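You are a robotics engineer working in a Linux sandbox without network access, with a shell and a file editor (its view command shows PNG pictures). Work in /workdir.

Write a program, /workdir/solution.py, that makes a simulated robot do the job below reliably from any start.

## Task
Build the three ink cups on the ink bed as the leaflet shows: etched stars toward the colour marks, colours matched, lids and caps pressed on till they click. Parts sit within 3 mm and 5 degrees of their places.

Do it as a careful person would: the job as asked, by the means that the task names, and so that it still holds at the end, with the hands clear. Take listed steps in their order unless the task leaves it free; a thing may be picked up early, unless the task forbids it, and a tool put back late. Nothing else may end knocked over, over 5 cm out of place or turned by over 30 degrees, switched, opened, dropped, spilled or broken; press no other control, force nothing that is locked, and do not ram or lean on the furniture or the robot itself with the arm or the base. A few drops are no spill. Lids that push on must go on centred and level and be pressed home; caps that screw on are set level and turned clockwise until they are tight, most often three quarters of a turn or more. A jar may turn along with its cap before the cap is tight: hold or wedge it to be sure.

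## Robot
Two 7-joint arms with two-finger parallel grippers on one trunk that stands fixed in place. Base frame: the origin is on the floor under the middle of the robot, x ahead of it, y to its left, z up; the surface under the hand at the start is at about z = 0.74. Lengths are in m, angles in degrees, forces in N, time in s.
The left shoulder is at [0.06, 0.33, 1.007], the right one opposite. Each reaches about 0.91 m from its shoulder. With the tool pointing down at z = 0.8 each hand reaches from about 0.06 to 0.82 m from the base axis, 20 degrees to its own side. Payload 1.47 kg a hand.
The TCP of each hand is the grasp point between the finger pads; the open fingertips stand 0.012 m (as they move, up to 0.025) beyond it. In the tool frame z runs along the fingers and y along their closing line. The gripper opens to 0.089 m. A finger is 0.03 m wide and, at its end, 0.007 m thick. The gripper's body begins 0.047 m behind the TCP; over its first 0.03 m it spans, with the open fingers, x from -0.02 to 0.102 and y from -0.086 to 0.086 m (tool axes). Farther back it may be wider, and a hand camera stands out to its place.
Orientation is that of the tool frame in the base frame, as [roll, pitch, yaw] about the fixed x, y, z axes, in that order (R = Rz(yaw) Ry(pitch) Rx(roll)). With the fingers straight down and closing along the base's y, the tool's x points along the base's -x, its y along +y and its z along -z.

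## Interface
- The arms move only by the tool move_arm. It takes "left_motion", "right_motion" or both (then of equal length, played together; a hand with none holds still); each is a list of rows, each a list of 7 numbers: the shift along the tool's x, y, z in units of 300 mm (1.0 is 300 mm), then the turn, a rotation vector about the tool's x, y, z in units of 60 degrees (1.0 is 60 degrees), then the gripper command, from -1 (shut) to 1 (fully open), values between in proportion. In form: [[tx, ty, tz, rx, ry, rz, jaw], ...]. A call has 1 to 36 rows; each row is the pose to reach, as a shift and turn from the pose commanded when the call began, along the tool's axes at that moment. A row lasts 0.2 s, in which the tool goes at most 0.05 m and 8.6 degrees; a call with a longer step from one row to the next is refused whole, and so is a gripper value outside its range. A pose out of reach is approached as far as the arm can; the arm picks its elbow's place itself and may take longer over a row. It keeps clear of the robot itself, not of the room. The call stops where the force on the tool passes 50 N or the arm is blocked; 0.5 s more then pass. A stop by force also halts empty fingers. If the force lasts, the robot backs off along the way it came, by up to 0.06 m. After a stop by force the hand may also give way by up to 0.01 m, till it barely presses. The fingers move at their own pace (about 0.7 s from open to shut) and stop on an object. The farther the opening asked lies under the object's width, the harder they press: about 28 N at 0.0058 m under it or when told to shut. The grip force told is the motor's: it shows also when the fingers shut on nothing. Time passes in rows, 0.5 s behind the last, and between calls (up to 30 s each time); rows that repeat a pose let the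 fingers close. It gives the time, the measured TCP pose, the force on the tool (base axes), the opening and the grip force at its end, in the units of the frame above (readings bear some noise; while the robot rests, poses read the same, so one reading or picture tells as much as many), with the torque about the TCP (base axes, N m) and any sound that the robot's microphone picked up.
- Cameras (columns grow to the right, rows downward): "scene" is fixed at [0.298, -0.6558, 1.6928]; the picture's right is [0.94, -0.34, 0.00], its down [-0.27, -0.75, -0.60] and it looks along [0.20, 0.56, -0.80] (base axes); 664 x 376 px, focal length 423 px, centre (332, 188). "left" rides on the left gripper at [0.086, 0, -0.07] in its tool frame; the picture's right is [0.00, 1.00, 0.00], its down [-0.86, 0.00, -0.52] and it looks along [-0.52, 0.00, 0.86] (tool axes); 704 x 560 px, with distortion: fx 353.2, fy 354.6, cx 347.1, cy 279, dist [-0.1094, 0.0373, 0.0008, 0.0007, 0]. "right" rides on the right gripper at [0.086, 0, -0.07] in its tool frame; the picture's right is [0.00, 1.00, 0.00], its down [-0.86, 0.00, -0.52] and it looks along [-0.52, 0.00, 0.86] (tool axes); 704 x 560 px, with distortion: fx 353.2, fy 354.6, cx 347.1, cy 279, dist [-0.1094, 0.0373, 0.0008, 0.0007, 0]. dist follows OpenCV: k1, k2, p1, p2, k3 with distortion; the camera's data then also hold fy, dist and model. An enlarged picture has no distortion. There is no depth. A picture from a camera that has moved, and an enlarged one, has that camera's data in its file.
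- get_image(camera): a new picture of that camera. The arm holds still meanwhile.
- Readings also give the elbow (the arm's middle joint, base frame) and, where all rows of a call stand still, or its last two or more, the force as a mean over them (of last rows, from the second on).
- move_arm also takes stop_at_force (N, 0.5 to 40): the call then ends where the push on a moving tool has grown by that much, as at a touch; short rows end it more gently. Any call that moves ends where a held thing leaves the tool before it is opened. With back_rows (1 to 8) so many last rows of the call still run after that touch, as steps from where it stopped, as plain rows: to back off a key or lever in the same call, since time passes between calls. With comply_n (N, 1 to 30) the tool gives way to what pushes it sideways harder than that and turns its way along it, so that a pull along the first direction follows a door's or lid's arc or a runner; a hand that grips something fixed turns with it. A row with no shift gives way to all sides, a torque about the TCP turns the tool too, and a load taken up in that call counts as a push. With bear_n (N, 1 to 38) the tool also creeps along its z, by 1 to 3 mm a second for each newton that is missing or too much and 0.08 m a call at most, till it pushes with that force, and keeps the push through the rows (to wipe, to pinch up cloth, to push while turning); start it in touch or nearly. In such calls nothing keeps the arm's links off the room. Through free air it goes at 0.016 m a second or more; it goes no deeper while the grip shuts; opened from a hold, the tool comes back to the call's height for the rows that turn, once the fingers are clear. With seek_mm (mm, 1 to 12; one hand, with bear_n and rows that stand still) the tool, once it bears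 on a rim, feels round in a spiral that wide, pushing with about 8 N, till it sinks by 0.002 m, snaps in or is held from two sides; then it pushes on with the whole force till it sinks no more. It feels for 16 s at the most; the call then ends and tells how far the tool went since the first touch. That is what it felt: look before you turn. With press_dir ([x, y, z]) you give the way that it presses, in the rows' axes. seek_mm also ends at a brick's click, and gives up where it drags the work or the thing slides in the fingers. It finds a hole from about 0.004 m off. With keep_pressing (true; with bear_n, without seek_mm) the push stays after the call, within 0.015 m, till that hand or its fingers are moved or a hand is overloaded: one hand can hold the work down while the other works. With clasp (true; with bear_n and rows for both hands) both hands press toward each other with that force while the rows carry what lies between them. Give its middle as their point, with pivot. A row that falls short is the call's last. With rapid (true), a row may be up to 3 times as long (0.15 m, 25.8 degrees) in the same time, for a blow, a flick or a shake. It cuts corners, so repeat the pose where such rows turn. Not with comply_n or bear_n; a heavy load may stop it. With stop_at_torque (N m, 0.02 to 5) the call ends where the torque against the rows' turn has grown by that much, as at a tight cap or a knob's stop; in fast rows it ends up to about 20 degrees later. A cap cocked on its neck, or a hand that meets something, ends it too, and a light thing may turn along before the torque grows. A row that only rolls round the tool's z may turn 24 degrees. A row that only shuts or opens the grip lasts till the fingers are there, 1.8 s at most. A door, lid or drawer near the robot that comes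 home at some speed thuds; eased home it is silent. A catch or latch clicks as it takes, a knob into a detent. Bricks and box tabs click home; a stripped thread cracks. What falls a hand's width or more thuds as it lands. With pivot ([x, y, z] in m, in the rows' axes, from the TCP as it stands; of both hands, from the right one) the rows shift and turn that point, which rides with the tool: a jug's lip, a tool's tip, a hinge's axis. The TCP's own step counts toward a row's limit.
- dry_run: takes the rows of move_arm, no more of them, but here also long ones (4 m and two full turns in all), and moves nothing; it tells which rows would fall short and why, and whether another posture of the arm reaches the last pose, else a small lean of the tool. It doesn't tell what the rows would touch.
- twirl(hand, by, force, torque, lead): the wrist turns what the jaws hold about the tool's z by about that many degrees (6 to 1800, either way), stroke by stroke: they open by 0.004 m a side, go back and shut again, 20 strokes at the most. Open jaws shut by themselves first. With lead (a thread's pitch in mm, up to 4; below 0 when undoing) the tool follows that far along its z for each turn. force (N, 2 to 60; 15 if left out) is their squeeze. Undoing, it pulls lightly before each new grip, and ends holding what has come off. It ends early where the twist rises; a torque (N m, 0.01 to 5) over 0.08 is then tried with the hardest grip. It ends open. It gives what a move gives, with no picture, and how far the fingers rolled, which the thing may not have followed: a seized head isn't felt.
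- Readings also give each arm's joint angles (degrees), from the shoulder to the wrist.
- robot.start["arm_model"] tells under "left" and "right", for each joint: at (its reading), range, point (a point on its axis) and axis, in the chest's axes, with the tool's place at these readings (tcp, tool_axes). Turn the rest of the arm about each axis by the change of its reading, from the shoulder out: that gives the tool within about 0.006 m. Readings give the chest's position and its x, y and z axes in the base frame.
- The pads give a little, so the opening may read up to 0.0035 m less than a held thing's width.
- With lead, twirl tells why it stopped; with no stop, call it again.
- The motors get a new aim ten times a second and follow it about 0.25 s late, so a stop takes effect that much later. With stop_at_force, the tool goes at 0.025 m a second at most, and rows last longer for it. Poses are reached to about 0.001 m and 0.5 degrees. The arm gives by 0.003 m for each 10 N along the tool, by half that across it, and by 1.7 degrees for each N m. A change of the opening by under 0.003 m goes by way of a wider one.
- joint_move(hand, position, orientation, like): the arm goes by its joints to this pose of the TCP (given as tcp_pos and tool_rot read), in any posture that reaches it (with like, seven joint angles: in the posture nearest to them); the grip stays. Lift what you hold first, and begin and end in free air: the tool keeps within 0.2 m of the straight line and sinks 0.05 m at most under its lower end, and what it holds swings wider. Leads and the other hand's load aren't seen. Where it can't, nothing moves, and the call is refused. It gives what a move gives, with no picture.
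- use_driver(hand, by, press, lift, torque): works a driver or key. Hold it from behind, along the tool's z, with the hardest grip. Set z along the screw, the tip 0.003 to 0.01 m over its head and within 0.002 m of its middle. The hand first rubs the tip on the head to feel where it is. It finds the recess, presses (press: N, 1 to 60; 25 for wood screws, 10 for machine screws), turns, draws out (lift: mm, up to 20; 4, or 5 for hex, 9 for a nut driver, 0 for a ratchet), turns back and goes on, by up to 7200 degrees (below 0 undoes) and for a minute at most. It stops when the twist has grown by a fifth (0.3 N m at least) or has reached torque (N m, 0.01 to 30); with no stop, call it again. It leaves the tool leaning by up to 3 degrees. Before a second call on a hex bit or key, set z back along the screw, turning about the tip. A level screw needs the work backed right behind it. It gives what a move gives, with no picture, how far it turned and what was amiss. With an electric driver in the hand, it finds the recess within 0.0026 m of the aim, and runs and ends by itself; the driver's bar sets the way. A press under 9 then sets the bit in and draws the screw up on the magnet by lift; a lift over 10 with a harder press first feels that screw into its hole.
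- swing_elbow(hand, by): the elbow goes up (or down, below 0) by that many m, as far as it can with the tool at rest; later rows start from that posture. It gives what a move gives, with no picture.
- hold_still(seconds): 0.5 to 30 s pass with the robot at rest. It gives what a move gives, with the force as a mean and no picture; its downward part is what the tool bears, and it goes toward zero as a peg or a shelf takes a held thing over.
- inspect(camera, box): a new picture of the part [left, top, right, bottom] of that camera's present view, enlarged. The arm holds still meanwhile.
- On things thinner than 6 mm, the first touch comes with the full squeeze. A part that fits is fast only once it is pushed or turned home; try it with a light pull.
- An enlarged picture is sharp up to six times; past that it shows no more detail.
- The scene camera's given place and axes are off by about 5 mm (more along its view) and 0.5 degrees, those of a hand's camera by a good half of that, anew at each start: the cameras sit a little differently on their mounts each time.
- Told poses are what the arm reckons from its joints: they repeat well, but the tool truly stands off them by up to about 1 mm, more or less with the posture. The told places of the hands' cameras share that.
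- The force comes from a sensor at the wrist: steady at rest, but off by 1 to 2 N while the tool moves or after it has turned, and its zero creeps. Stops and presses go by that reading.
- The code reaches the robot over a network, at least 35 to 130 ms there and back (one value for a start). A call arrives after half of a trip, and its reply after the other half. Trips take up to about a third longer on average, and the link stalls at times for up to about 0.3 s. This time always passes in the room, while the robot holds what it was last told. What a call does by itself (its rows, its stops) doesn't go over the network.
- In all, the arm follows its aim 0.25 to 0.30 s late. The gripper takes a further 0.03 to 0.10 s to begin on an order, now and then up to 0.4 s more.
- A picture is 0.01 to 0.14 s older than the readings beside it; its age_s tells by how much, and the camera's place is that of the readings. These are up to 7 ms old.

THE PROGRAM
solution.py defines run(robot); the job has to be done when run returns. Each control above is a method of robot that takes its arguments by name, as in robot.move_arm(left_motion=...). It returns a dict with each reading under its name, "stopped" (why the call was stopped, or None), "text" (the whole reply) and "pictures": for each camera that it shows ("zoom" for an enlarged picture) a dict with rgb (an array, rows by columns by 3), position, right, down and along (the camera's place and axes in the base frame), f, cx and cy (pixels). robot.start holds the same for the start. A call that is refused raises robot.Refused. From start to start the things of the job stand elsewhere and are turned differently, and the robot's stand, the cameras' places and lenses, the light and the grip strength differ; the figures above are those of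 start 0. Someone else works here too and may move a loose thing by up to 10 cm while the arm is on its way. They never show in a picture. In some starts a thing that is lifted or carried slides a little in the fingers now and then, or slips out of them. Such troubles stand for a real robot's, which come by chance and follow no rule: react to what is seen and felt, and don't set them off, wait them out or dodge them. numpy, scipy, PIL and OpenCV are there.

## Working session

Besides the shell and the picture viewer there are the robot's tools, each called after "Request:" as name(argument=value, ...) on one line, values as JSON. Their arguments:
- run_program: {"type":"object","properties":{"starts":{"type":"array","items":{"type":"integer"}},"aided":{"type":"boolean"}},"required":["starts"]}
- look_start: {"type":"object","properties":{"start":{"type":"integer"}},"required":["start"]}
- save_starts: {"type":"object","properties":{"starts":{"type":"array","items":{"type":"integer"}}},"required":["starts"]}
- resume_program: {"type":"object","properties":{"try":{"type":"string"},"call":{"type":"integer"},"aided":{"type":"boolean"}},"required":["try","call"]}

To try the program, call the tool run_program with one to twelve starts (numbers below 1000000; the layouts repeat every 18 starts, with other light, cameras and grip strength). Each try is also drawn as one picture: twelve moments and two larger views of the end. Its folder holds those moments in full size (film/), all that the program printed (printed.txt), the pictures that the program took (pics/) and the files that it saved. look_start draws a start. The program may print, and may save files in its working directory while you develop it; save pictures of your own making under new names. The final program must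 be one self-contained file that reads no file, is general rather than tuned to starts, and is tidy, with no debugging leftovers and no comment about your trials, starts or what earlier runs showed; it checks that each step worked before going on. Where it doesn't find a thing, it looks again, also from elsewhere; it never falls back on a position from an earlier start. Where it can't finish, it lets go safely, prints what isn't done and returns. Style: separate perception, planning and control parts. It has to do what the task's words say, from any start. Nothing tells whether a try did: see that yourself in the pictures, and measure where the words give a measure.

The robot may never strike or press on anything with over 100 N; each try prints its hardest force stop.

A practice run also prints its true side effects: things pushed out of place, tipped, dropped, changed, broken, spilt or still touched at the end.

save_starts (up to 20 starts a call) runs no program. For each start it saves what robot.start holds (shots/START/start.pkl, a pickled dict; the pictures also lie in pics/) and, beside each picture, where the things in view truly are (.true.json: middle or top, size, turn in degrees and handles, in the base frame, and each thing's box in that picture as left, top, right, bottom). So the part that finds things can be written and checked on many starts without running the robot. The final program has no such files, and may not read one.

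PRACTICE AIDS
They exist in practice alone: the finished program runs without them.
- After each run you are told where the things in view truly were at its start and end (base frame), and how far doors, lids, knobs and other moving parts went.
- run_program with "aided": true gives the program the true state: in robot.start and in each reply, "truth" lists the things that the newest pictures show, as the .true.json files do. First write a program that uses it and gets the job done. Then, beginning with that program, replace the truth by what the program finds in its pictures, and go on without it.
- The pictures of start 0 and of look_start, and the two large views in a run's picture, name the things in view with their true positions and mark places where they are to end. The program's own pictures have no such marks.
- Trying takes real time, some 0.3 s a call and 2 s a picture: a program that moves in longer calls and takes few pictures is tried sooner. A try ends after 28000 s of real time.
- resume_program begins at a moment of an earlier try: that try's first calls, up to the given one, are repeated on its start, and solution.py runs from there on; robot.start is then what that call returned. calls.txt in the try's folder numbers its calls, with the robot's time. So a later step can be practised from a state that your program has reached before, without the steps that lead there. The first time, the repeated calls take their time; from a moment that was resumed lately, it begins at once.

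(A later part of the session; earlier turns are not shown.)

```bash
cd /workdir; cat src/d_control.py
```

```text
# ============================================================================
# Control
# ============================================================================

class Trouble(Exception):
    """Something went wrong that another try may mend."""


class Cramped(Trouble):
    """The arm's joints kept it from a stance."""


class Stuck(Exception):
    """The job cannot be finished."""


class Arm:
    """One arm with its hand and camera. It takes true stances and speaks to the robot in told ones."""

    def __init__(self, robot, hand):
        start = robot.start
        self.robot, self.hand, self.side = robot, hand, 1 if hand == 'left' else -1
        shoulder = start['chest position'] + np.dot(start['arm_model'][hand]['point'][0], start['chest axes'])
        self.reach = Reach(1000 * shoulder)
        wrist_turn = self.side * start[f'{hand}_joint angles'][6]
        self.aim = np.r_[0, 0, 0, self.reach.heading(1000 * np.array(start[f'{hand}_tcp_pos'])) + wrist_turn, 0, 0]
        self.note(start)
        self.aim = self.told            # the told stance that the robot was last sent to
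        self.is_cramped = False         # whether its joints have kept it from a stance
        self.opening = FULL_OPENING     # what the fingers were last told
        self.load = None                # what they hold, with its pose in the tool's frame
        self.dropped = None             # what has slipped out of them, with its pose where that was
        self.eye = Eye(inverse(tool_pose(self.told)) @ camera_pose(start['pictures'][hand]))

    def note(self, reply):
        axes = Rotation.from_euler('xyz', reply[f'{self.hand}_tool_rot'], degrees=True).as_matrix()
        self.told = stance_of(pose_of(1000 * np.array(reply[f'{self.hand}_tcp_pos']), axes), self.aim[3])
        self.width, self.joints = 1000 * reply[f'{self.hand}_grip_width'], reply[f'{self.hand}_joint angles']
        self.force = np.linalg.norm(reply[f'{self.hand}_contact_force'])

    def error(self, stance):
        return np.r_[self.eye.offset + attitude(*stance[3:]) @ self.eye.shift, 0, 0, 0]

    @property
    def stance(self):
        return self.told + self.error(self.told)

    @property
    def pose(self):
        return tool_pose(self.stance)

    @property
    def held(self):
        """What the hand holds, with its pose in the base frame."""
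        return replace(self.load, pose=self.pose @ self.load.pose)

    @property
    def is_wound_up(self):
        """Whether the arm is far from a plain posture, in which alone its told poses have been calibrated."""
        return self.is_cramped or abs(self.joints[2]) > 95 or abs(self.joints[4]) > 120 or self.joints[5] < 5

    def send(self, path, **options):
        """One call through told stances; tells whether it was stopped."""
        start, jaw = self.aim, float(np.clip(2 * self.opening / FULL_OPENING - 1, -1, 1))
        rows = [[*(twist_of(inverse(tool_pose(start)) @ tool_pose(stance)) / np.repeat((300, 60), 3)).tolist(), jaw]
                for stance in path]
        reply = self.robot.move_arm(**{f'{self.hand}_motion': rows}, **options)
        self.aim = path[-1]
        self.note(reply)
        if reply['stopped'] or 'bear_n' in options:
            self.aim = self.told
        if self.load is not None:
            self.load.clicked |= any(sound in str(reply.get('heard')) for sound in ('snap', 'click'))
            if self.width < 0.6 * GRIP_WIDTHS[self.load.shape] or 'left the tool' in reply['text']:
                path = np.array([start, *path])
                earlier = path[max(np.abs(path - self.told).sum(1).argmin() - 2, 0)]
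                self.dropped = replace(self.load, pose=tool_pose(earlier + self.error(earlier)) @ self.load.pose)
                self.load = None
                raise Trouble(f'the {self.dropped} slipped out of the fingers')
        return bool(reply['stopped'])

    def move(self, stances):
        """Goes through the stances in free air and comes to rest."""
        goals = [stance - self.error(stance) for stance in stances]
        for _ in range(3):
            path = between([self.aim] + goals, 48, 8.4)[1:] + goals[-1:]
            for first in range(0, len(path), 36):
                if self.send(path[first:first + 36]) or self.force > 12:
                    self.aim = self.told
                    raise Trouble('the hand was stopped on its way')
            miss, goals = self.told - self.aim, goals[-1:]
            if np.abs(miss).max() < 3:
                self.aim = self.aim + miss * np.repeat((0.5, 0.3), 3)
                return
            self.aim = self.told
            if np.abs(miss).max() > 25:
                break
        self.is_cramped = True
        raise Cramped('the hand fell short of its goal')

    def swing(self, stance):
        """Goes by its joints to a high stance, in a plain posture; tells whether it could."""
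        goal, heading = stance - self.error(stance), self.reach.heading(stance)
        plain = [-self.side * heading, 0, 0, 120, 0, 60, self.side * wrapped(stance[3] - heading)]
        orientation = Rotation.from_matrix(attitude(*goal[3:])).as_euler('xyz', degrees=True)
        try:
            reply = self.robot.joint_move(hand=self.hand, position=(goal[:3] / 1000).tolist(),
                                          orientation=orientation.tolist(), like=[float(angle) for angle in plain])
        except self.robot.Refused:
            return False
        self.aim, self.is_cramped = goal, False
        self.note(reply)
        if reply['stopped']:
            self.aim = self.told
        return not reply['stopped']

    def feel(self, stance, force=4.0):
        """Goes slowly to a stance, or till it touches something; tells whether it did."""
        start, goal = self.aim, stance - self.error(stance)
        touched = self.send(between([start, goal], 3, 2)[1:37] or [goal], stop_at_force=force)
        if touched:
            way = (goal - start)[:3]
            self.aim = start + (goal - start) * ((self.told - start)[:3] @ way) / (way @ way)
        return touched

    def bear(self, force, seek=None):
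        """Presses down; with seek it feels round, so many mm wide, for a place to sink into."""
        options = {'seek_mm': seek} if seek else {}
        self.send([self.aim] * (3 if seek else 8), bear_n=force,
                  press_dir=(-UP @ attitude(*self.aim[3:])).tolist(), **options)

    def grip(self, opening):
        self.opening = opening
        self.send([self.aim])

    def release(self, opening):
        """Lets the load go; gives it with its pose in the base frame."""
        thing, self.load = self.held, None
        self.grip(opening)
        return thing

    def picture(self):
        return self.robot.get_image(camera=self.hand)['pictures'][self.hand]

    def look(self):
        sight = Sight(self.picture(), self.eye, self.width)
        self.told = stance_of(sight.told_tool, self.aim[3])
        return sight


class Builder:
    """Does the job step by step and checks each step."""
    ROUND = ((420, 420), (420, 130), (600, 130), (780, 130), (780, 420), (600, 420))
    TRIES = 20                  # carries that may go by without a step done

    def __init__(self, robot):
        self.arms = {hand: Arm(robot, hand) for hand in ('left', 'right')}
        self.world = self.planner = None
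        self.working = None     # the arm that is not parked
        self.carry = None       # the carry that was begun last
        self.botched = set()    # steps whose part felt as if it were home and was not

    # Moving about

    def go(self, arm, stance, opening=None):
        """Takes the working arm to a stance by a clear route."""
        widest = arm.width if arm.load else max(arm.width, opening or 0)
        if opening is not None and arm.load is None and self.planner.spare_room(arm.hand, arm.stance, widest) < 0:
            self.go(arm, self.planner.lookout(arm.hand, arm.stance, arm.width))
        route = self.planner.route(arm.hand, arm.stance, stance, widest, arm.load)
        if route is None:
            raise Trouble('there is no clear route')
        arm.opening = arm.opening if opening is None else opening
        arm.move(route)

    def travel(self, arm, stance, opening):
        """Takes an empty hand to a stance, in a plain posture and with the other one parked."""
        if self.working is not arm or arm.is_wound_up:
            self.park()
            self.working = arm
            arm.swing(self.planner.entry(arm.hand, stance))
        self.go(arm, stance, opening)

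    def park(self):
        arm = self.working
        if arm is not None:
            try:
                self.go(arm, np.r_[arm.reach.parking[:3], arm.stance[3:]] if arm.is_cramped else arm.reach.parking)
            except Cramped:
                if arm.stance[2] < Planner.HIGH:
                    raise
            if arm.is_wound_up and not arm.swing(arm.reach.parking):
                arm.move([arm.reach.parking])
        self.working = None

    def view(self, place, distance, turn, lean):
        """A picture of a place, taken by the hand that is better placed for it."""
        arm = min(self.arms.values(), key=lambda arm: arm.reach.distance(place) - 120 * (arm is self.working))
        stance = viewpoint(place, arm.reach.heading(place) + turn, lean, distance)
        stance = arm.reach.nearer(stance, min(arm.reach.distance(stance) - 330, 0))
        self.travel(arm, self.planner.first_clear(arm.hand, stance, FULL_OPENING), FULL_OPENING)
        return arm.look()

    # Finding things

    @staticmethod
    def tour(arm, stances):
        """Pictures from high stances, for as long as nothing is known of the table."""
        pictures = []
        for stance in map(arm.reach.drawn_in, [*stances, arm.reach.parking]):
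            if not arm.swing(stance):
                arm.move([arm.reach.drawn_in(stance) for stance in between([arm.stance, stance], 48, 8.4)])
            if len(pictures) < len(stances):
                pictures.append(arm.picture())
        return pictures

    def touch_bed(self, arm):
        """Sets the shut fingertips on the floor of the bed's nearest pocket."""
        place, leans = carried(self.world.bed.pose, (0, arm.side * PITCH, 0)), np.arange(0, 51, 10)
        poses = np.array([pinch(place, 0, arm.reach.heading(place), lean) for lean in leans])
        stance = arm.reach.stance(poses[np.argmin(arm.reach.cost(poses) + (leans / 25) ** 2)])
        if not self.planner.can_stand(arm.hand, shifted(stance, UP), 0):
            return []
        self.travel(arm, shifted(stance, 20 * UP), 0.0)
        arm.feel(shifted(stance, -5 * UP), 3.0)
        arm.bear(3)
        if np.abs(arm.stance - stance).max() > 4:
            return []
        point = np.array([-FINGER_HALF_WIDTH if stance[4] > 5 else 0, 0, fingertip(0)])
        return [Touch(arm.eye, tool_pose(arm.told), point)]

    def survey(self):
        """Looks the table over, calibrates the cameras and hands on the bed and takes stock."""
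        def overhead(x, y):
            return viewpoint(np.array([x, y, TABLE_HEIGHT]), 0, 31, 320)

        def sights_from(arm, stances):
            return [Sight(picture, arm.eye, FULL_OPENING) for picture in self.tour(arm, stances)]

        arms, sights, angled = self.arms.values(), [], []
        for arm in arms:
            arm.move([arm.reach.parking])
        for arm in arms:
            pictures = self.tour(arm, [overhead(x, arm.side * y) for x, y in self.ROUND])
            arm.eye.adjust(pictures)
            sights += [Sight(picture, arm.eye, FULL_OPENING) for picture in pictures]
        bed = find_bed(sights)
        if bed is None:
            for arm in arms:
                sights += sights_from(arm, [viewpoint(np.array([x, 0, TABLE_HEIGHT]), 0, 25, 400) for x in (500, 700)])
            bed = find_bed(sights)
        if bed is None:
            raise Stuck('the ink bed was not found')
        for arm in arms:
            end, wing = carried(bed.pose, (0, arm.side * 50, 0)), bed.pose[1, 3] + arm.side * 450
            stances = [overhead(x, wing) for x in (450, 720) if arm.side * wing > 500]
            stances += [viewpoint(end, arm.side * turn, lean, 240) for turn, lean in ((60, 8), (-20, 8), (-100, 15))]
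            views = sights_from(arm, stances)
            sights, angled = sights + views[:-3], angled + views[-3:]
        self.map_out(bed, sights, angled, [])
        self.map_out(bed, sights, angled, [touch for arm in arms for touch in self.touch_bed(arm)])
        if self.world.wanting() or set(self.world.marks) != set(HUES):
            self.look_everywhere()

    def map_out(self, bed, sights, angled, touches):
        calibrate(bed, sights + angled, touches)
        self.world = World(bed, sights)
        self.planner = Planner({hand: arm.reach for hand, arm in self.arms.items()}, self.world)

    def look_everywhere(self):
        """Looks the whole table over again, from other places than at first; gives the pictures."""
        world, sights = self.world, []
        for side in (1, -1):
            for x, y in ((450, 500), (650, 500), (850, 400), (850, 130), (650, 170), (450, 170)):
                sights.append(self.view(np.array([x, world.bed.pose[1, 3] + side * y, world.table.z]), 340, 0, 25))
        world.review(sights)
        if not world.lost():
            world.restock(sights)
        world.marks = [new or old for new, old in zip(mark_colours(world.bed, sights), world.marks)]
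        return sights

    def search_near(self, thing, turns, distance):
        """Searches round the place where a thing was lost, for it and for others that are lost near there."""
        sights = [self.view(thing.middle, distance, turn, 10) for turn in turns]
        self.world.review(sights)
        for lost in self.world.lost():
            if gap(lost.pose, thing.pose) < 120:
                self.world.find(lost, sights, lost.middle + grid(2 * Hunt.TILE, 2 * Hunt.TILE))

    def search(self, thing):
        """Searches for a lost thing: close by, from other sides, and then all over the table."""
        for turns, distance in (((0, 80, -80), 250), ((130, 40, -40, -130), 210)):
            if thing.lost:
                self.search_near(thing, turns, distance)
        if thing.lost:
            places = grid(900, 2 * Hunt.TILE) + self.world.bed.middle
            self.world.find(thing, self.look_everywhere(), places[self.world.table.margin(places) > -Hunt.TILE])
            if not thing.lost:
                thing.lost = True
                self.search_near(thing, (0, 80, -80), 250)
        if thing.lost:
            raise Stuck(f'the {thing} was not found again')

    # Handling parts

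    def take(self, carry):
        """Picks a thing up; gives the arm that holds it."""
        arm, thing, grip = self.arms[carry.hand], carry.thing, carry.grip
        pick, planned = arm.reach.stance(carry.pick), thing.pose
        self.travel(arm, self.planner.lookout(arm.hand, np.r_[pick[:4], max(pick[4], -15), 0], grip.opening), grip.opening)
        sight = arm.look()
        self.world.review([sight])
        seen = self.world.sighting(thing, [sight])
        if seen is None or seen.score < CLEAR:
            thing.lost = True
            self.planner.failed.append((arm.hand, carry.pick))
            raise Trouble(f'the {thing} is not where it was')
        thing.pose, thing.lost = seen.pose, False
        pick = stance_of(thing.pose @ inverse(planned) @ carry.pick, pick[3])
        if self.world.lost() or not self.planner.can_stand(arm.hand, pick, grip.opening, thing):
            raise Trouble(f'things have moved round the {thing}')
        self.planner.failed.append((arm.hand, carry.pick))      # till it has worked
        self.go(arm, approach_to(pick, thing, grip))
        arm.feel(shifted(pick, -grip.sink * UP))
        if arm.stance[2] - pick[2] > 3:
            thing.lost = True
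            raise Trouble(f'the fingers met something over the {thing}')
        arm.grip(0.0)
        if not grip.is_shut_on_it(arm.width):
            thing.lost = True
            arm.grip(grip.opening)
            raise Trouble(f'the fingers did not shut on the {thing}')
        self.planner.failed.pop()
        slid = (inverse(arm.pose) @ tool_pose(pick))[:3, 3] * [1, 0, 1]
        arm.load = replace(thing, pose=pose_of(slid) @ inverse(grip.hold), clicked=False)
        self.world.things.remove(thing)
        return arm

    def look_with_load(self, arm, stance):
        """Carries the load to a stance and measures how it is held; gives the picture."""
        self.go(arm, stance)
        sight = arm.look()
        for span, swing in ((6, 9), (max(16, arm.load.shape.radius / 2), 45)):
            held = arm.held
            if fit_held(held, sight, span, swing):
                arm.load.pose = inverse(arm.pose) @ held.pose
                break
        return sight

    def set_down(self, arm, carry):
        """Sets the load down on the table."""
        put, table = arm.reach.stance(carry.put), self.world.table
        self.look_with_load(arm, self.planner.first_clear(arm.hand, put, arm.width, arm.load))
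        put = stance_to_hold(arm.load, carry.goal.pose, put)
        if not self.planner.can_stand(arm.hand, shifted(put, 3 * UP), carry.grip.opening):
            raise Trouble(f'the {arm.load} sits badly in the fingers')
        self.go(arm, shifted(put, 12 * UP))
        arm.feel(shifted(put, -4 * UP))
        thing = arm.release(carry.grip.opening)
        thing.pose, thing.lost = thing.at_rest(table.z), self.world.is_astray(thing)
        self.world.things.append(thing)

    def insert(self, arm, step, put, leeway):
        """Lowers the load into its seat and presses it home; tells whether it got there."""
        def height():
            return (arm.held.pose - tool_pose(put) @ arm.load.pose)[2, 3]

        def is_home():
            return arm.load.clicked if step.shape in CLICKING else step.is_felt_home(touch, height(), leeway)

        self.go(arm, shifted(put, (step.lead + 10) * UP))
        if not arm.feel(shifted(put, (step.catch + 2.5) * UP)):
            arm.feel(shifted(put, (put - arm.stance)[:3] * [1, 1, 0] - 3 * UP))
        touch = height()
        if touch > step.catch + 3.5:
            return False
        for force, seek in ((5, None), (7, 3), (7, 4)):
            if not is_home() or step in self.botched and seek != 4:
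                arm.bear(force, seek)
        if step.shape in CLICKING:
            for force in (12, 18, 25)[:3 if step.shape is LID else 2]:
                if not is_home() and height() < step.catch - 1.5 + leeway:
                    arm.bear(force)
        if is_home() and height() > 1.3:
            arm.bear(5)
        return is_home()

    def fit(self, arm, carry):
        """Fits the load into its seat, lets go and looks at how it sits there."""
        step, put, opening = carry.step, arm.reach.stance(carry.put), carry.grip.opening
        for leeway in (0, 0.4, 0.8, 1.2):
            sight = self.look_with_load(arm, self.planner.lookout(arm.hand, put, arm.width, arm.load))
            seat = self.world.seat_shown(step, sight, arm.held)
            put = stance_to_hold(arm.load, seat, put)
            if not self.planner.can_stand(arm.hand, put, opening):
                raise Trouble(f'the {arm.load} sits badly in the fingers')
            if self.insert(arm, step, put, leeway):
                break
        else:
            self.planner.failed.append((arm.hand, carry.put))
            raise Trouble(f'the {arm.load} did not go home')
        thing = replace(arm.release(opening), pose=seat, lost=True)
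        self.world.things.append(thing)
        self.go(arm, self.planner.lookout(arm.hand, arm.stance, opening))
        sights = [arm.look()]
        seen = self.world.sighting(thing, sights, 2.0, 1.0)
        if seen is not None and settle(seen, sights, self.world.others(thing)) and seen.score > CLEAR:
            if step.is_done_by(seen, seat, 2.0):
                return self.world.add_to_work(thing, step)
        self.botched.add(step)
        raise Trouble(f'the {thing} does not look seated')

    def empty_hand(self):
        """Sets down what a hand still holds after some trouble, and notes what it has dropped."""
        arm = self.working
        if arm is not None and arm.load is not None:
            hold = inverse(arm.load.pose)
            carry = self.planner.way_out(arm.hand, arm.held, replace(self.carry.grip, hold=hold))
            if carry is None:
                raise Stuck(f'there is no room to set the {arm.load} down')
            self.set_down(arm, carry)
        if arm is not None and arm.dropped is not None:
            self.world.things.append(replace(arm.dropped, lost=True))
            arm.dropped = None

    def advance(self, stages):
        """Puts right what has gone wrong and makes the next carry."""
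        world = self.world
        self.empty_hand()
        while world.lost():
            self.search(world.lost()[0])
        for step in stages[0]:
            for part in world.parts_for(step):
                if step.is_done_by(part, world.seat_of(step), 1.0):
                    return world.add_to_work(part, step)
        if not all(map(world.parts_for, stages[0])):
            self.look_everywhere()
            if not world.lost() and not all(map(world.parts_for, stages[0])):
                raise Stuck(f'a {stages[0][0].shape.name} is missing')
            return
        self.carry = self.planner.next_carry(stages)
        if self.carry is None:
            raise Stuck(f'no hand can bring {self.planner.next_step(stages[0])}')
        finish = self.set_down if self.carry.step is None else self.fit
        finish(self.take(self.carry), self.carry)

    def build(self):
        self.survey()
        while stages_left(self.world.seated):
            done = len(self.world.seated)
            for _ in range(self.TRIES):
                try:
                    self.advance(stages_left(self.world.seated))
                except Trouble as trouble:
                    print(f'Trying again: {trouble}.')
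                if len(self.world.seated) > done:
                    break
            else:
                raise Stuck('too many tries have failed')

    def withdraw(self):
        """Leaves both hands empty and clear of the work."""
        arm = self.working
        for _ in range(3):
            try:
                self.empty_hand()
                return self.park()
            except (Trouble, Stuck):
                if arm.load is not None:
                    arm.feel(shifted(arm.stance, -100 * UP))
                    self.world.things.append(arm.release(min(arm.width + PLAY, FULL_OPENING)))

    def undone(self):
        return [str(step) for stage in stages_left(self.world.seated if self.world else ()) for step in stage]


def run(robot):
    builder = Builder(robot)
    for task in builder.build, builder.withdraw:
        try:
            task()
        except (Stuck, Trouble, robot.Refused) as reason:
            print(f'Stopped: {reason}.')
    undone = builder.undone()
    print('Not done: ' + ', '.join(undone) + '.' if undone else 'All three ink cups are built.')
```

```bash
cd /workdir; sed -n 322,348p src/c_planning.py; cat dev/hooks.py; cat dev/t30.py; cat dev/sub.py; cat dev/build.sh
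```

```text
class Planner:
    """Chooses what to carry next, and the hands, grips, stops on the table and routes for it."""
    STOP_COST = 4.0
    ELBOW_ROOM = 300.0          # between a working hand and a parked one
    HIGH = 940.0                # where a hand can swing about freely

    def __init__(self, reaches, world):
        self.reaches, self.world = reaches, world
        self.failed = []        # hands and tool poses at which something went wrong

    # Room

    def obstacles(self, hand, *without):
        parked = [Thing(PARKED_HAND, upright(*reach.parking[:3]))
                  for other, reach in self.reaches.items() if other != hand]
        return [thing for thing in self.world.things if thing not in without] + parked

    def crowding(self, hand, pose, grip, others):
        """The cost of how close the opened hand comes to things; infinite if it would touch one."""
        if any(other.shape is PARKED_HAND and gap(other.pose, pose) < self.ELBOW_ROOM for other in others):
            return np.inf
        gaps = clearances(arm_balls(self.reaches[hand], pose, grip.opening), others, self.world.table)
        repeats = sum(other == hand and np.abs(twist_of(inverse(pose) @ old)).max() < 15 for other, old in self.failed)
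        return (np.maximum(9 - gaps[1:], 0) ** 2).sum() / 25 + 2.0 * repeats if gaps.min() > 1.0 else np.inf



# ---- practice hooks ----
import pickle, time, traceback, builtins
np.set_printoptions(suppress=True, linewidth=220, precision=1)
_LOG = open('log.txt', 'w', buffering=1); _S = {'clock': 0.0, 'n': 0, 'pic': 0, 't0': time.time(), 'truth': None}
def _log(*a): builtins.print('%6.1f %4.0fs c%d' % (_S['clock'], time.time() - _S['t0'], _S['n']), *a, file=_LOG)
def print(*a): _log('PRINT', *a); builtins.print('[%.0f c%d]' % (_S['clock'], _S['n']), *a)
class _Robot:
    def __init__(s, r): s.r = r; s.start = r.start; s.Refused = r.Refused
    def __getattr__(s, name):
        f = getattr(s.r, name)
        def call(**k):
            try: rep = f(**k)
            except s.Refused as e: _S['refused'] = str(e)[:200]; raise
            _S['n'] += 1; _S['rep'] = rep; _S['clock'] = rep.get('clock', _S['clock']); return rep
        return call
def _wrap(cls, name, before=None, after=None):
    f = getattr(cls, name) if cls else globals()[name]
    def g(*a, **k):
        c = before(*a, **k) if before else None
        r = f(*a, **k)
        if after: after(r, c, *a, **k)
        return r
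    if cls: setattr(cls, name, g)
    else: globals()[name] = g
_send = Arm.send
_NAME={'plate':'etched plate','frame':'cup frame','ring':'doctor ring','barrel':'cup barrel','core':'magnet core','lid':'cup lid','cap':'filler cap','bed':'ink bed'}
def _send2(arm, path, **o):
    t = _S['clock']; had = arm.load
    try: return _send(arm, path, **o)
    finally:
        rep = _S['rep']; h = arm.hand
        extra = [l[:230] for l in rep['text'].split('\n') if not l.startswith(('left_', 'right_', 'chest', 'clock', 'truth')) and 'as much as was asked' not in l and 'joints allow' not in l]
        tr = ''
        if rep.get('truth') is not None:
          try:
            for tt in [arm.held] if arm.load else []:
                oo = [x for x in rep['truth'] if x['name'] == _NAME[tt.shape.name] and np.linalg.norm(1000 * np.array(x['centre']) - tt.middle) < 25]
                if oo: tr = 'err %s tilt %s' % ((tt.middle - 1000 * np.array(oo[0]['centre'])) @ turned(arm.stance[3] * UP), oo[0].get('tilt'))
            if had and not arm.load: tr = str([(x['centre'], x.get('tilt')) for x in rep['truth'] if x['name'] == _NAME[had.shape.name]])
          except Exception as ee: tr = 'hookerr %r' % ee
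        if had and not arm.load: tr = 'SLIP %s %s' % (had.shape.name, tr)
        _log('   ', h[0], len(path), {k: v for k, v in o.items() if k != 'press_dir'} or '', arm.stance, 'dev', (arm.told - path[-1])[:3], 'w%.1f' % arm.width, 'F', np.array(rep[h + '_contact_force']), 'q', np.round(rep[h + '_joint angles']).astype(int), 'e%.0f' % (1000 * rep[h + '_elbow'][2]), 'dt%.1f' % (_S['clock'] - t), 'STOP' if rep['stopped'] else '', extra or '', tr)
Arm.send = _send2
def _pic(r, c, arm):
    _S['pic'] += 1; B = _S['builder']; w = B.world
    d = dict(r, hand=arm.hand, width=arm.width, eye=dict(arm.eye.__dict__), load=arm.load and (arm.load.shape.name, arm.load.pose), truth=_S['rep'].get('truth'), call=_S['n'],
             things=w and [(t.shape.name, t.pose, t.colour, t.built, t.lost) for t in w.things], table=w and (w.table.z, w.table.outline))
    d['rgb'] = cv2.imencode('.png', r['rgb'])[1]
    pickle.dump(d, open('p%03d.pkl' % _S['pic'], 'wb')); _log('    picture', _S['pic'])
_wrap(Arm, 'picture', after=_pic)
def _tw(p): return twist_of(p)
_wrap(Builder, 'take', before=lambda b, c: _log('  take', c.thing, c.thing.pose[:3, 3], c.hand, 'cost %.1f' % c.cost, 'pick', b.arms[c.hand].reach.stance(c.pick), 'put', b.arms[c.hand].reach.stance(c.put), c.step or 'REST', 'slant %.0f -> %.0f' % (slant_of(c.thing.pose), slant_of(c.goal.pose)), 'w%.0f' % c.grip.width))
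_wrap(Builder, 'insert', before=lambda b, arm, st, put, lee: (_log('  insert', put), _S['clock'])[1], after=lambda r, c, b, arm, st, put, lee: _log('  INSERTED', st.shape.name, r, 'off', arm.stance - put, 'lean %.0f' % put[4], _S.pop('felt', ''), 'dt %.1f' % (_S['clock'] - c)))
_wrap(Builder, 'survey', after=lambda r, c, b: [_log('bed', _tw(b.world.bed.pose), b.world.marks, [(str(t), t.pose[:2, 3].round().tolist(), round(float(t.score), 2)) for t in b.world.things])] + [_log(a.hand, 'mount', _tw(a.eye.swivel @ a.eye.mount @ inverse(a.eye.told_mount)), 'shift', a.eye.shift, 'offset', a.eye.offset) for a in b.arms.values()])
_wrap(None, 'fit_held', before=lambda t, s, *a: t.pose, after=lambda r, c, t, s, *a: _log('  held', t, r, '%.2f' % t.score, _tw(inverse(s.tool @ pose_of((0, 0, 15))) @ t.pose @ inverse(c) @ s.tool @ pose_of((0, 0, 15)))))
def _sg(r, c, w, t, *a, **k):
    if 'share' not in k or r and r.score < CLEAR + 0.05: _log('  seen' if 'share' not in k else '  review', t, t.pose[:3, 3], r and '%.2f' % r.score, r and _tw(inverse(t.pose) @ r.pose)[5].round(1), r and (r.pose - t.pose)[:2, 3])
_wrap(World, 'sighting', after=_sg)
_wrap(None, 'take_stock', after=lambda r, c, wanted, *a: _log('  stock', {k.name: v for k, v in wanted.items()}, [(str(t), t.pose[:2, 3].round().tolist(), round(float(t.score), 2)) for t in r if len(r) < 8]))
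_wrap(World, 'seat_shown', after=lambda r, c, w, st, *a: _log('  seat', _tw(inverse(w.seat_of(st)) @ r)))
_wrap(Arm, 'swing', before=lambda arm, st: (np.round(arm.joints).astype(int), _S['clock']), after=lambda r, c, arm, st: _log('    SWING', arm.hand[0], r, st, 'dev', arm.stance - st, c[0], 'q', np.round(arm.joints).astype(int), 'dt%.1f' % (_S['clock'] - c[1]), '' if r else _S.get('refused')))
_wrap(Step, 'is_felt_home', after=lambda r, c, st, t, h, lee: _S.update(felt=(round(float(t), 1), round(float(h), 1))))
_wrap(Step, 'is_done_by', after=lambda r, c, st, part, seat, lee: gap(part.pose, seat) < 20 and _log('  SITS', part, r, _tw(inverse(seat) @ part.pose), 'score %.2f' % part.score, lee))
def _truth(name): return [(np.round(1000 * np.array(x['centre'])).astype(int).tolist(), x.get('tilt')) for x in _S['rep'].get('truth') or [] if x['name'] == _NAME[name]]
_wrap(World, 'find', before=lambda w, t, *a: (t.middle, time.time()), after=lambda r, c, w, t, *a: _log('  FIND', t, 'from', c[0], 'LOST' if t.lost else 'at %s slant %.0f score %.2f' % (t.middle, slant_of(t.pose), _S['hunt'].score), '%.0fs' % (time.time() - c[1]), _truth(t.shape.name)))
_wrap(Hunt, 'best', after=lambda r, c, *a: _S.update(hunt=r))
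_wrap(Planner, 'next_carry', before=lambda *a: time.time(), after=lambda r, c, *a: _log('PLAN %.1fs' % (time.time() - c)))
_wrap(Builder, 'touch_bed', after=lambda r, c, b, arm: _log('  TOUCH', [round(float(t.height - b.world.bed.pose[2, 3]), 2) for t in r]))
_wrap(Builder, '__init__', before=lambda b, r: _S.update(builder=b))
_run = run
def run(robot):
    try: _run(_Robot(robot))
    except Exception: _log(traceback.format_exc()); raise
    _log('END')
from t29 import *
def sim(a):
    seed,name,tilt=a; rng=np.random.default_rng(seed); w,pl=make(seed%18); shape=SH[name]
    for stage in STAGES:
        if stage[0].shape is shape: break
        for st in stage: w.add_to_work(w.parts_for(st)[0],st)
    t=[t for t in w.things if t.shape is shape][0]
    while True:
        t.pose=upright(rng.uniform(400,800),w.bed.pose[1,3]+rng.uniform(-350,350),w.table.z,rng.uniform(0,360))@shape.resting(turned((0,tilt,0)))
        if min(o.distance(carried(t.pose,shape.surface)).min() for o in w.others(t))>0: break
    near=min(o.distance(carried(t.pose,shape.surface)).min() for o in w.others(t))
    out=['%s %d at %s near %.0f:'%(name,tilt,t.middle[:2],near)]
    for k in range(5):
        if not any(w.is_astray(t) for t in w.loose()): break
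        t0=time.time(); c=pl.next_carry(stages_left(w.seated)); dt=time.time()-t0
        if c is None or c.step: out.append('FAIL [%.0fs]'%dt); break
        s0=slant_of(c.thing.pose); txt,t=do(w,pl,c); out.append(txt+' s%.0f>%.0f drop%.0f c%.0f [%.0fs]'%(s0,slant_of(c.goal.pose),c.goal.corners[:,2].min()-w.table.z,c.cost,dt))
    return ' '.join(out)
if __name__=='__main__':
    n=int(sys.argv[1]); cases=[(100*k+i,x.split(':')[0],int(x.split(':')[1])) for k,x in enumerate(sys.argv[2:]) for i in range(n)]
    for s in Pool(2).imap(sim,cases): print(s,flush=True)
A='/workdir/src/a_models.py'; B='/workdir/src/b_perception.py'; C='/workdir/src/c_planning.py'; D='/workdir/src/d_control.py'; H='/workdir/dev/hooks.py'
def sub(f,a,b):
    s=open(f).read(); assert s.count(a)==1,(f,a,s.count(a)); open(f,'w').write(s.replace(a,b))
#!/bin/bash
cd /workdir; cat src/[a-y]_*.py > solution.py
for f in "$@"; do cat dev/$f.py >> solution.py; done
python3 -c "import ast;ast.parse(open('solution.py').read())" && python3 -m pyflakes solution.py 2>/dev/null | head; wc -l solution.py
```

```bash
cd /workdir; sed -n 1,360p src/b_perception.py
```

```text
# ============================================================================
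# Perception
# ============================================================================

CLEAR = 0.38    # the share of its edges that must show for a thing to count as seen
SURE = 0.55     # and for a search to end


@lru_cache(maxsize=4)
def undistortion(lens, size, margin):
    f, fy, cx, cy, *dist = lens
    real = np.array([[f, 0, cx], [0, fy, cy], [0, 0, 1]])
    ideal = np.array([[f, 0, cx + margin], [0, f, cy + margin], [0, 0, 1]])
    return cv2.initUndistortRectifyMap(real, np.array(dist), None, ideal,
                                       (size[1] + 2 * margin, size[0] + 2 * margin), cv2.CV_32FC1)


def camera_pose(picture):
    axes = np.array([picture['right'], picture['down'], picture['along']], float).T
    return pose_of(1000 * np.array(picture['position']), Rotation.from_matrix(axes).as_matrix())


def edge_field(image):
    """Edge directions as doubled angles, with lengths near 1 at clear edges."""
    dx, dy = cv2.Sobel(image, -1, 1, 0, scale=1 / 8), cv2.Sobel(image, -1, 0, 1, scale=1 / 8)
    total = np.ones((1, 3), np.float32)
    xx, yy, xy = (cv2.transform(term, total) for term in (dx * dx, dy * dy, dx * dy))
    weight = xx + yy + (2.0 + 0.008 * cv2.transform(image, total)) ** 2
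    return np.dstack([(xx - yy) / weight, 2 * xy / weight])


def doubled(normals):
    return np.c_[normals[:, 0] ** 2 - normals[:, 1] ** 2, 2 * normals[:, 0] * normals[:, 1]]


def sampled(image, pixels, interpolation=cv2.INTER_LINEAR):
    pixels = pixels.astype(np.float32)
    return cv2.remap(image, pixels[..., 0], pixels[..., 1], interpolation)


class Eye:
    """What is known about one hand's camera."""

    def __init__(self, mount):
        self.told_mount = mount         # its pose in the tool's frame, as the robot tells it
        self.mount = mount              # and as it was found to be
        self.offset = np.zeros(3)       # how far the hand stands off its told places, in the base frame
        self.shift = np.zeros(3)        # and further in its own frame
        self.swivel = np.eye(4)         # how it is turned against them
        self.tint = np.zeros(2)         # the chroma that the table has in it
        self.brightness = 100.0         # and the table's brightness

    def adjust(self, pictures):
        """Finds its place on the hand and its colour cast from pictures of the table, taken with open fingers."""
        steady = Sight(dict(pictures[0], rgb=np.median([picture['rgb'] for picture in pictures], 0)), self)
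        fingers = Thing(FINGERTIPS, steady.tool)
        traces = [Trace(steady, fingers)]
        right, down, along = steady.camera[:3, :3].T
        slide(fingers, traces, np.vstack([grid(7, 0.55, right, down) + along * depth for depth in range(-14, 15)]))
        refine(fingers, traces, steady.tool, (3, 3, 3, 0.001, 0.001, 0.001), (0.6, 0.4, 0.3))
        if fingers.score > 0.5:
            self.mount = inverse(fingers.pose) @ steady.camera
        table = np.median(steady.image[steady.clear > 0], 0)
        self.tint, self.brightness = chroma_of(table), table.mean()


class Sight:
    """One picture of a hand's camera, freed of distortion and, at a given opening, of the fingers."""

    def __init__(self, picture, eye, opening=None):
        self.eye, self.told_tool = eye, camera_pose(picture) @ inverse(eye.told_mount)
        self.f, self.centre = float(picture['f']), np.array([picture['cx'], picture['cy']]) - 0.5
        image = np.asarray(picture['rgb'], np.float32)
        self.clear = np.ones(image.shape[:2], np.uint8)
        if picture.get('dist') is not None:
            margin = 24
            maps = undistortion((self.f, picture['fy'], *self.centre, *picture['dist']), image.shape[:2], margin)
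            image = cv2.remap(image, *maps, cv2.INTER_CUBIC)
            self.clear = cv2.remap(self.clear, *maps, cv2.INTER_NEAREST)
            self.centre = self.centre + margin
        self.image = cv2.GaussianBlur(np.maximum(image, 0), (0, 0), 0.7)
        for piece in [] if opening is None else finger_pieces(opening) + [PALM.corners()]:
            cv2.fillConvexPoly(self.clear, self.hull(carried(self.tool, piece)), 0)
        self.clear = cv2.erode(self.clear, np.ones((9, 9), np.uint8), borderValue=0)
        self.field = edge_field(self.image) * self.clear[..., None]

    @property
    def tool(self):
        return pose_of(self.eye.offset) @ self.told_tool @ pose_of(self.eye.shift)

    @property
    def camera(self):
        return self.tool @ self.eye.swivel @ self.eye.mount

    def project(self, points):
        """The points' pixels, and how many mm a pixel spans at each."""
        local = carried(inverse(self.camera), points)
        depth = np.maximum(local[..., 2:], 1.0)
        return self.centre + self.f * local[..., :2] / depth, depth[..., 0] / self.f

    def hull(self, points):
        return cv2.convexHull(np.clip(self.project(points)[0], -2e4, 2e4).astype(np.int32))

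    def shows(self, points):
        """Which points lie in the picture and are not hidden by the hand."""
        return sampled(self.clear, self.project(points)[0][None], cv2.INTER_NEAREST)[0] > 0

    def is_open_to(self, points, others):
        """Which points none of these things hides from the camera."""
        seen = np.ones(len(points), bool)
        rays = self.camera[:3, 3] - points
        rays /= np.linalg.norm(rays, axis=1, keepdims=True)
        for other in others:
            size = np.hypot(other.shape.radius, other.shape.height / 2)
            near = np.flatnonzero(seen & (np.linalg.norm(np.cross(other.middle - points, rays), axis=1) < size))
            gone = np.full(len(near), 0.8)
            for stride in np.linspace(0.8, 1.8, 30):
                if not len(near):
                    break
                distance = other.distance(points[near] + rays[near] * gone[:, None])
                seen[near] = distance > -0.15
                going = seen[near] & (gone < 400)
                near, gone = near[going], (gone + distance + stride)[going]
        return seen

    def chroma(self, points):
        """Median chroma, against the table's, and brightness at the points."""
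        rgb = np.median(sampled(self.image, self.project(points)[0][None])[0], 0)
        return chroma_of(rgb) - self.eye.tint, rgb.mean()

    def from_above(self, z, corner, size, cell):
        """The picture laid on a level plane: columns run along x, rows along y."""
        plane = np.array([[cell, 0, corner[0]], [0, cell, corner[1]], [0, 0, z], [0, 0, 1]])
        lens = np.array([[self.f, 0, self.centre[0]], [0, self.f, self.centre[1]], [0, 0, 1]])
        warp = lens @ inverse(self.camera)[:3] @ plane
        image = cv2.warpPerspective(self.image, warp, size, flags=cv2.INTER_LINEAR | cv2.WARP_INVERSE_MAP)
        clear = cv2.warpPerspective(self.clear, warp, size, flags=cv2.INTER_NEAREST | cv2.WARP_INVERSE_MAP)
        ahead = warp[2, 0] * np.arange(size[0]) + warp[2, 1] * np.arange(size[1])[:, None] + warp[2, 2] > 20
        return image, clear * ahead


def chroma_of(rgb):
    logs = np.log(np.asarray(rgb) + 8.0)
    return logs[..., ::2] - logs[..., 1:2]


HUES = {'red': (1.0, -0.03), 'yellow': (0.3, -0.95), 'blue': (-0.48, 0.88)}


def colour_name(chroma):
    name = max(HUES, key=lambda hue: chroma @ HUES[hue])
    return name if chroma @ HUES[name] > (0.2 if name == 'blue' else 0.45) else None


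class Trace:
    """The edges of a thing that one picture should show."""

    def __init__(self, sight, thing, others=()):
        self.sight = sight
        edges = thing.shape.edges_from(carried(inverse(thing.pose), sight.camera[:3, 3]))
        points, hiding = carried(thing.pose, edges[:, :3]), [other for other in others if other is not thing]
        seen, self.share = sight.shows(points), 0.0
        if seen.any():
            facing = sight.is_open_to(points, [thing])
            seen &= facing
            seen[seen] = sight.is_open_to(points[seen], hiding)
            self.share = seen.sum() / max(facing.sum(), 1)
        self.edges = edges[seen]

    def rebase(self, pose):
        """Takes the edges into the frame in which the thing has this pose."""
        self.edges = np.c_[carried(pose, self.edges[:, :3]), self.edges[:, 3:] @ pose[:3, :3].T]
        return self

    def lay(self, pose):
        """The edges' points, pixels, normals in the picture and mm per pixel."""
        points = carried(pose, self.edges[:, :3])
        pixels, scale = self.sight.project(points)
        along = self.sight.project(points + 0.1 * self.edges[:, 3:] @ pose[:3, :3].T)[0] - pixels
        along /= np.linalg.norm(along, axis=1, keepdims=True) + 1e-9
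        return points, pixels, along[:, ::-1] * [-1, 1], scale

    def overlap(self, pose, shifts):
        """For each shift of the thing, how well the picture's edges lie on its own."""
        points, _, normals, _ = self.lay(pose)
        camera = self.sight.camera
        points, shifts = carried(inverse(camera), points).astype(np.float32), shifts @ camera[:3, :3]
        x, y, depth = (points[:, k] + shifts[:, k, None].astype(np.float32) for k in range(3))
        scale, (column, row) = self.sight.f / np.maximum(depth, 1), self.sight.centre.tolist()
        found = cv2.remap(self.sight.field, column + x * scale, row + y * scale, cv2.INTER_LINEAR)
        return found.reshape(len(shifts), -1) @ doubled(normals).ravel().astype(np.float32)

    def match(self, pose, reach):
        """For each edge point the nearest clear edge: its offset in mm, and its strength."""
        points, pixels, normals, scale = self.lay(pose)
        spread = np.maximum(reach / scale, 0.9)[:, None]
        offsets = np.arange(-np.ceil(2 * spread.max()) - 1, np.ceil(2 * spread.max()) + 1.1, 0.5)
        across = pixels[:, None] + normals[:, None] * offsets[:, None]
        along = (normals[:, ::-1] * [1, -1])[:, None]
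        profile = sum(sampled(self.sight.image, across + k * along, cv2.INTER_CUBIC) for k in (-1.5, 0, 1.5)) / 3
        slope = np.linalg.norm(profile[:, 2:] - profile[:, :-2], axis=2)
        before, peak, after = slope[:, :-2], slope[:, 1:-1], slope[:, 2:]
        offsets = offsets[2:-2] + 0.25 * (before - after) / np.minimum(before - 2 * peak + after, -1e-6)
        aligned = np.einsum('nsk,nk->ns', sampled(self.sight.field, across[:, 2:-2]), doubled(normals))
        strength = np.maximum(aligned, 0) * ((peak >= before) & (peak > after))
        best = np.arange(len(points)), (strength * np.sqrt(peak) * np.exp(-0.5 * (offsets / spread) ** 2)).argmax(1)
        offset = np.where(strength[best] > 0, offsets[best], 0)
        return points, normals, offset * scale, strength[best] / (1 + (offset / spread[:, 0]) ** 4)

    def evidence(self, pose, frame, reach):
        """Normal equations for the twist, in a frame, that lays the edges on the picture's."""
        points, normals, offset, weight = self.match(pose, reach)
        camera = self.sight.camera
        local = carried(inverse(camera), points)
        pull = np.c_[normals, -(normals * local[:, :2]).sum(1) / local[:, 2]] @ camera[:3, :3].T @ frame[:3, :3]
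        rows = np.c_[pull, np.radians(np.cross(carried(inverse(frame), points), pull))]
        return rows.T @ (rows * weight[:, None]), rows.T @ (offset * weight), weight.sum()


def traces_of(thing, sights, others=(), share=0.24):
    """The thing's traces in those pictures that should show such a share of its edges."""
    traces = [Trace(sight, thing, others) for sight in sights]
    return [trace for trace in traces if trace.share >= share]


def slide(thing, traces, shifts, turns=(np.eye(4),), reluctance=2.0):
    """Moves a thing by that one of the turns and shifts which suits the pictures best; small ones win ties."""
    scores = np.array([sum(trace.overlap(turn @ thing.pose, shifts) for trace in traces) for turn in turns])
    lengths = np.linalg.norm(shifts, axis=1)
    angles = np.linalg.norm([twist_of(turn)[3:] for turn in turns], axis=1, keepdims=True)
    scores -= reluctance * (lengths / lengths.max() + angles / max(angles.max(), 1))
    turn, shift = np.unravel_index(scores.argmax(), scores.shape)
    thing.pose = pose_of(shifts[shift]) @ turns[turn] @ thing.pose


def refine(thing, traces, frame, freedom, reaches=(1.5, 1.0, 0.6, 0.4, 0.4)):
    """Fits a thing's pose to the pictures; freedom is its spread of shift and turn in the frame."""
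    start, twist, stiffness = thing.pose, np.zeros(6), np.diag(1 / np.square(freedom))
    for reach in reaches:
        weights, pull, support = map(sum, zip(*(trace.evidence(thing.pose, frame, reach) for trace in traces)))
        twist = twist + np.linalg.solve(weights + stiffness, pull - stiffness @ twist)
        thing.pose = nudge(twist, frame) @ start
    thing.score = support / sum(len(trace.edges) for trace in traces)


def grid(span, step, first=(1, 0, 0), second=(0, 1, 0)):
    steps = np.arange(-int(span / step), int(span / step) + 1) * step
    return np.array([a * np.asarray(first) + b * np.asarray(second) for a in steps for b in steps])


def locate(thing, sights, others=(), span=5.0, swing=4.0, share=0.24, rise=0.01):
    """Fits a thing's place and yaw near its present pose; tells whether it was in view at all."""
    traces = traces_of(thing, sights, others, share)
    if not traces:
        return False
    frame, shows_yaw = pose_of(thing.middle), not thing.shape.is_round or 20 < slant_of(thing.pose) < 160
    yaws = np.linspace(-swing, swing, 2 * int(swing * thing.shape.radius / 120) + 3) if shows_yaw else [0]
    slide(thing, traces, grid(span, max(1.0, span / 10)), [nudge(np.r_[0, 0, 0, 0, 0, yaw], frame) for yaw in yaws])
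    refine(thing, traces, frame, (10, 10, rise, 0.001, 0.001, 10 if shows_yaw else 0.001))
    return True


def settle(thing, sights, others=(), tilts=()):
    """Fits a thing's height and tilt too, trying these tilts first; tells whether it was in view at all."""
    traces = traces_of(thing, sights, others)
    frame = thing.pose @ pose_of(thing.shape.level * UP)
    if traces and tilts:
        axes = circle(1, 0, count=12)[:, :3]
        turns = [nudge(np.r_[0, 0, 0, tilt * axis], frame) for tilt in tilts for axis in axes] + [np.eye(4)]
        slide(thing, traces, np.vstack([grid(2.6, 1.3) + z * UP for z in np.arange(-4.5, 5, 1.5)]), turns)
        return settle(thing, sights, others)
    if traces:
        refine(thing, traces, frame, (5, 5, 3, 5, 5, 0.001 if thing.shape.is_round else 5))
    return bool(traces)


def skin_tone(thing, sights, points=None):
    """A thing's chroma and its brightness against the picture's, or None where it is not in view."""
    if points is None:
        points = thing.shape.skin if slant_of(thing.pose) < 20 else thing.shape.surface
    points, tones = carried(thing.pose, points), []
    for sight in sights:
        seen = sight.shows(points)
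        if seen.mean() > 0.4:
            chroma, brightness = sight.chroma(points[seen])
            tones.append(np.r_[chroma, brightness / sight.eye.brightness])
    return np.median(tones, 0) if tones else None


def looks_right(thing, sights):
    """Whether a thing's colour suits its kind; notes that colour."""
    tone = skin_tone(thing, sights)
    if tone is None or thing.shape is BED:
        return tone is not None
    thing.colour = colour_name(tone[:2])
    darkest, brightest = {CAP: (0, 1.0), RING: (1.15, 9), LEAFLET: (1.15, 9)}.get(thing.shape, (0, 9))
    return (thing.colour is not None) == (thing.shape in COLOURED) and darkest < tone[2] < brightest


def mark_colours(bed, sights):
    tones = [skin_tone(bed, sights, mark_points(station)) for station in STATIONS]
    return [None if tone is None else colour_name(tone[:2]) for tone in tones]


class Mosaic:
    """Pictures laid together on level planes; columns run along x, rows along y."""
    VIEW = 420

    def __init__(self, sights, cell):
        places = np.array([sight.camera[:2, 3] for sight in sights])
        self.sights, self.cell, self.corner = sights, cell, places.min(0) - self.VIEW
        self.size = ((np.ptp(places, axis=0) + 2 * self.VIEW) / cell // 6 * 6).astype(int)

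    def mean(self, z, feature, depth):
        """The mean over the pictures of what feature(image, eye) gives on the plane at z."""
        total = np.zeros((*self.size[::-1], depth), np.float32)
        count = np.zeros((*self.size[::-1], 1), np.float32)
        for sight in self.sights:
            low, high = (np.clip((sight.camera[:2, 3] + way - self.corner) / self.cell, 0, self.size).astype(int)
                         for way in (-self.VIEW, self.VIEW))
            image, clear = sight.from_above(z, self.corner + low * self.cell, tuple(high - low), self.cell)
            window = np.s_[low[1]:high[1], low[0]:high[0]]
            total[window] += feature(image, sight.eye) * clear[..., None]
            count[window] += clear[..., None]
        return total / np.maximum(count, 1)


def table_coloured(image, eye):
    brightness = image.mean(2, keepdims=True) / eye.brightness
    tinge = np.linalg.norm(chroma_of(image) - eye.tint, axis=2, keepdims=True)
    return (tinge < 0.16) & (brightness > 0.5) & (brightness < 1.7)


def find_table(sights, z):
    mosaic = Mosaic(sights, 4.0)
    bare = (mosaic.mean(z, table_coloured, 1)[..., 0] > 0.5).astype(np.uint8)
    bare = cv2.morphologyEx(bare, cv2.MORPH_OPEN, np.ones((9, 9), np.uint8))
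    largest = max(cv2.findContours(bare, cv2.RETR_EXTERNAL, cv2.CHAIN_APPROX_SIMPLE)[0], key=cv2.contourArea)
    outline = cv2.convexHull(cv2.approxPolyDP(cv2.convexHull(largest), 1.5, True))[:, 0]
    return Table(z, mosaic.corner + outline * mosaic.cell)


def guesses(shape, sights, z, count, table=None):
    """Poses at which the shape's outline, standing at the height z, may show."""
    mosaic, shrink = Mosaic(sights, 1.25), 1 if shape.is_round else 2 if shape is PLATE else 3
    edges = cv2.resize(mosaic.mean(z + shape.level, lambda image, eye: edge_field(image), 2), None,
                       fx=1 / shrink, fy=1 / shrink, interpolation=cv2.INTER_AREA)
    cell = mosaic.cell * shrink
    layers, half = cv2.split(edges), int(shape.radius / cell) + 2
    yaws = [0] if shape.is_round else np.arange(-90, 90, 7.5 if shape is PLATE else 2.5)
    best, best_yaw = np.full(edges.shape[:2], -1, np.float32), np.zeros(edges.shape[:2])
    for yaw in yaws:
        points, tangents = (part @ turned(yaw * UP).T for part in np.split(shape.outline, 2, 1))
        column, row = np.rint(points[:, :2] / cell + half).astype(int).T
        kernel = np.zeros((2 * half + 1, 2 * half + 1, 2), np.float32)
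        np.add.at(kernel, (row, column), -doubled(tangents) / len(points))
        score = sum(cv2.filter2D(layer, -1, kernel[..., k], borderType=cv2.BORDER_CONSTANT)
                    for k, layer in enumerate(layers))
```

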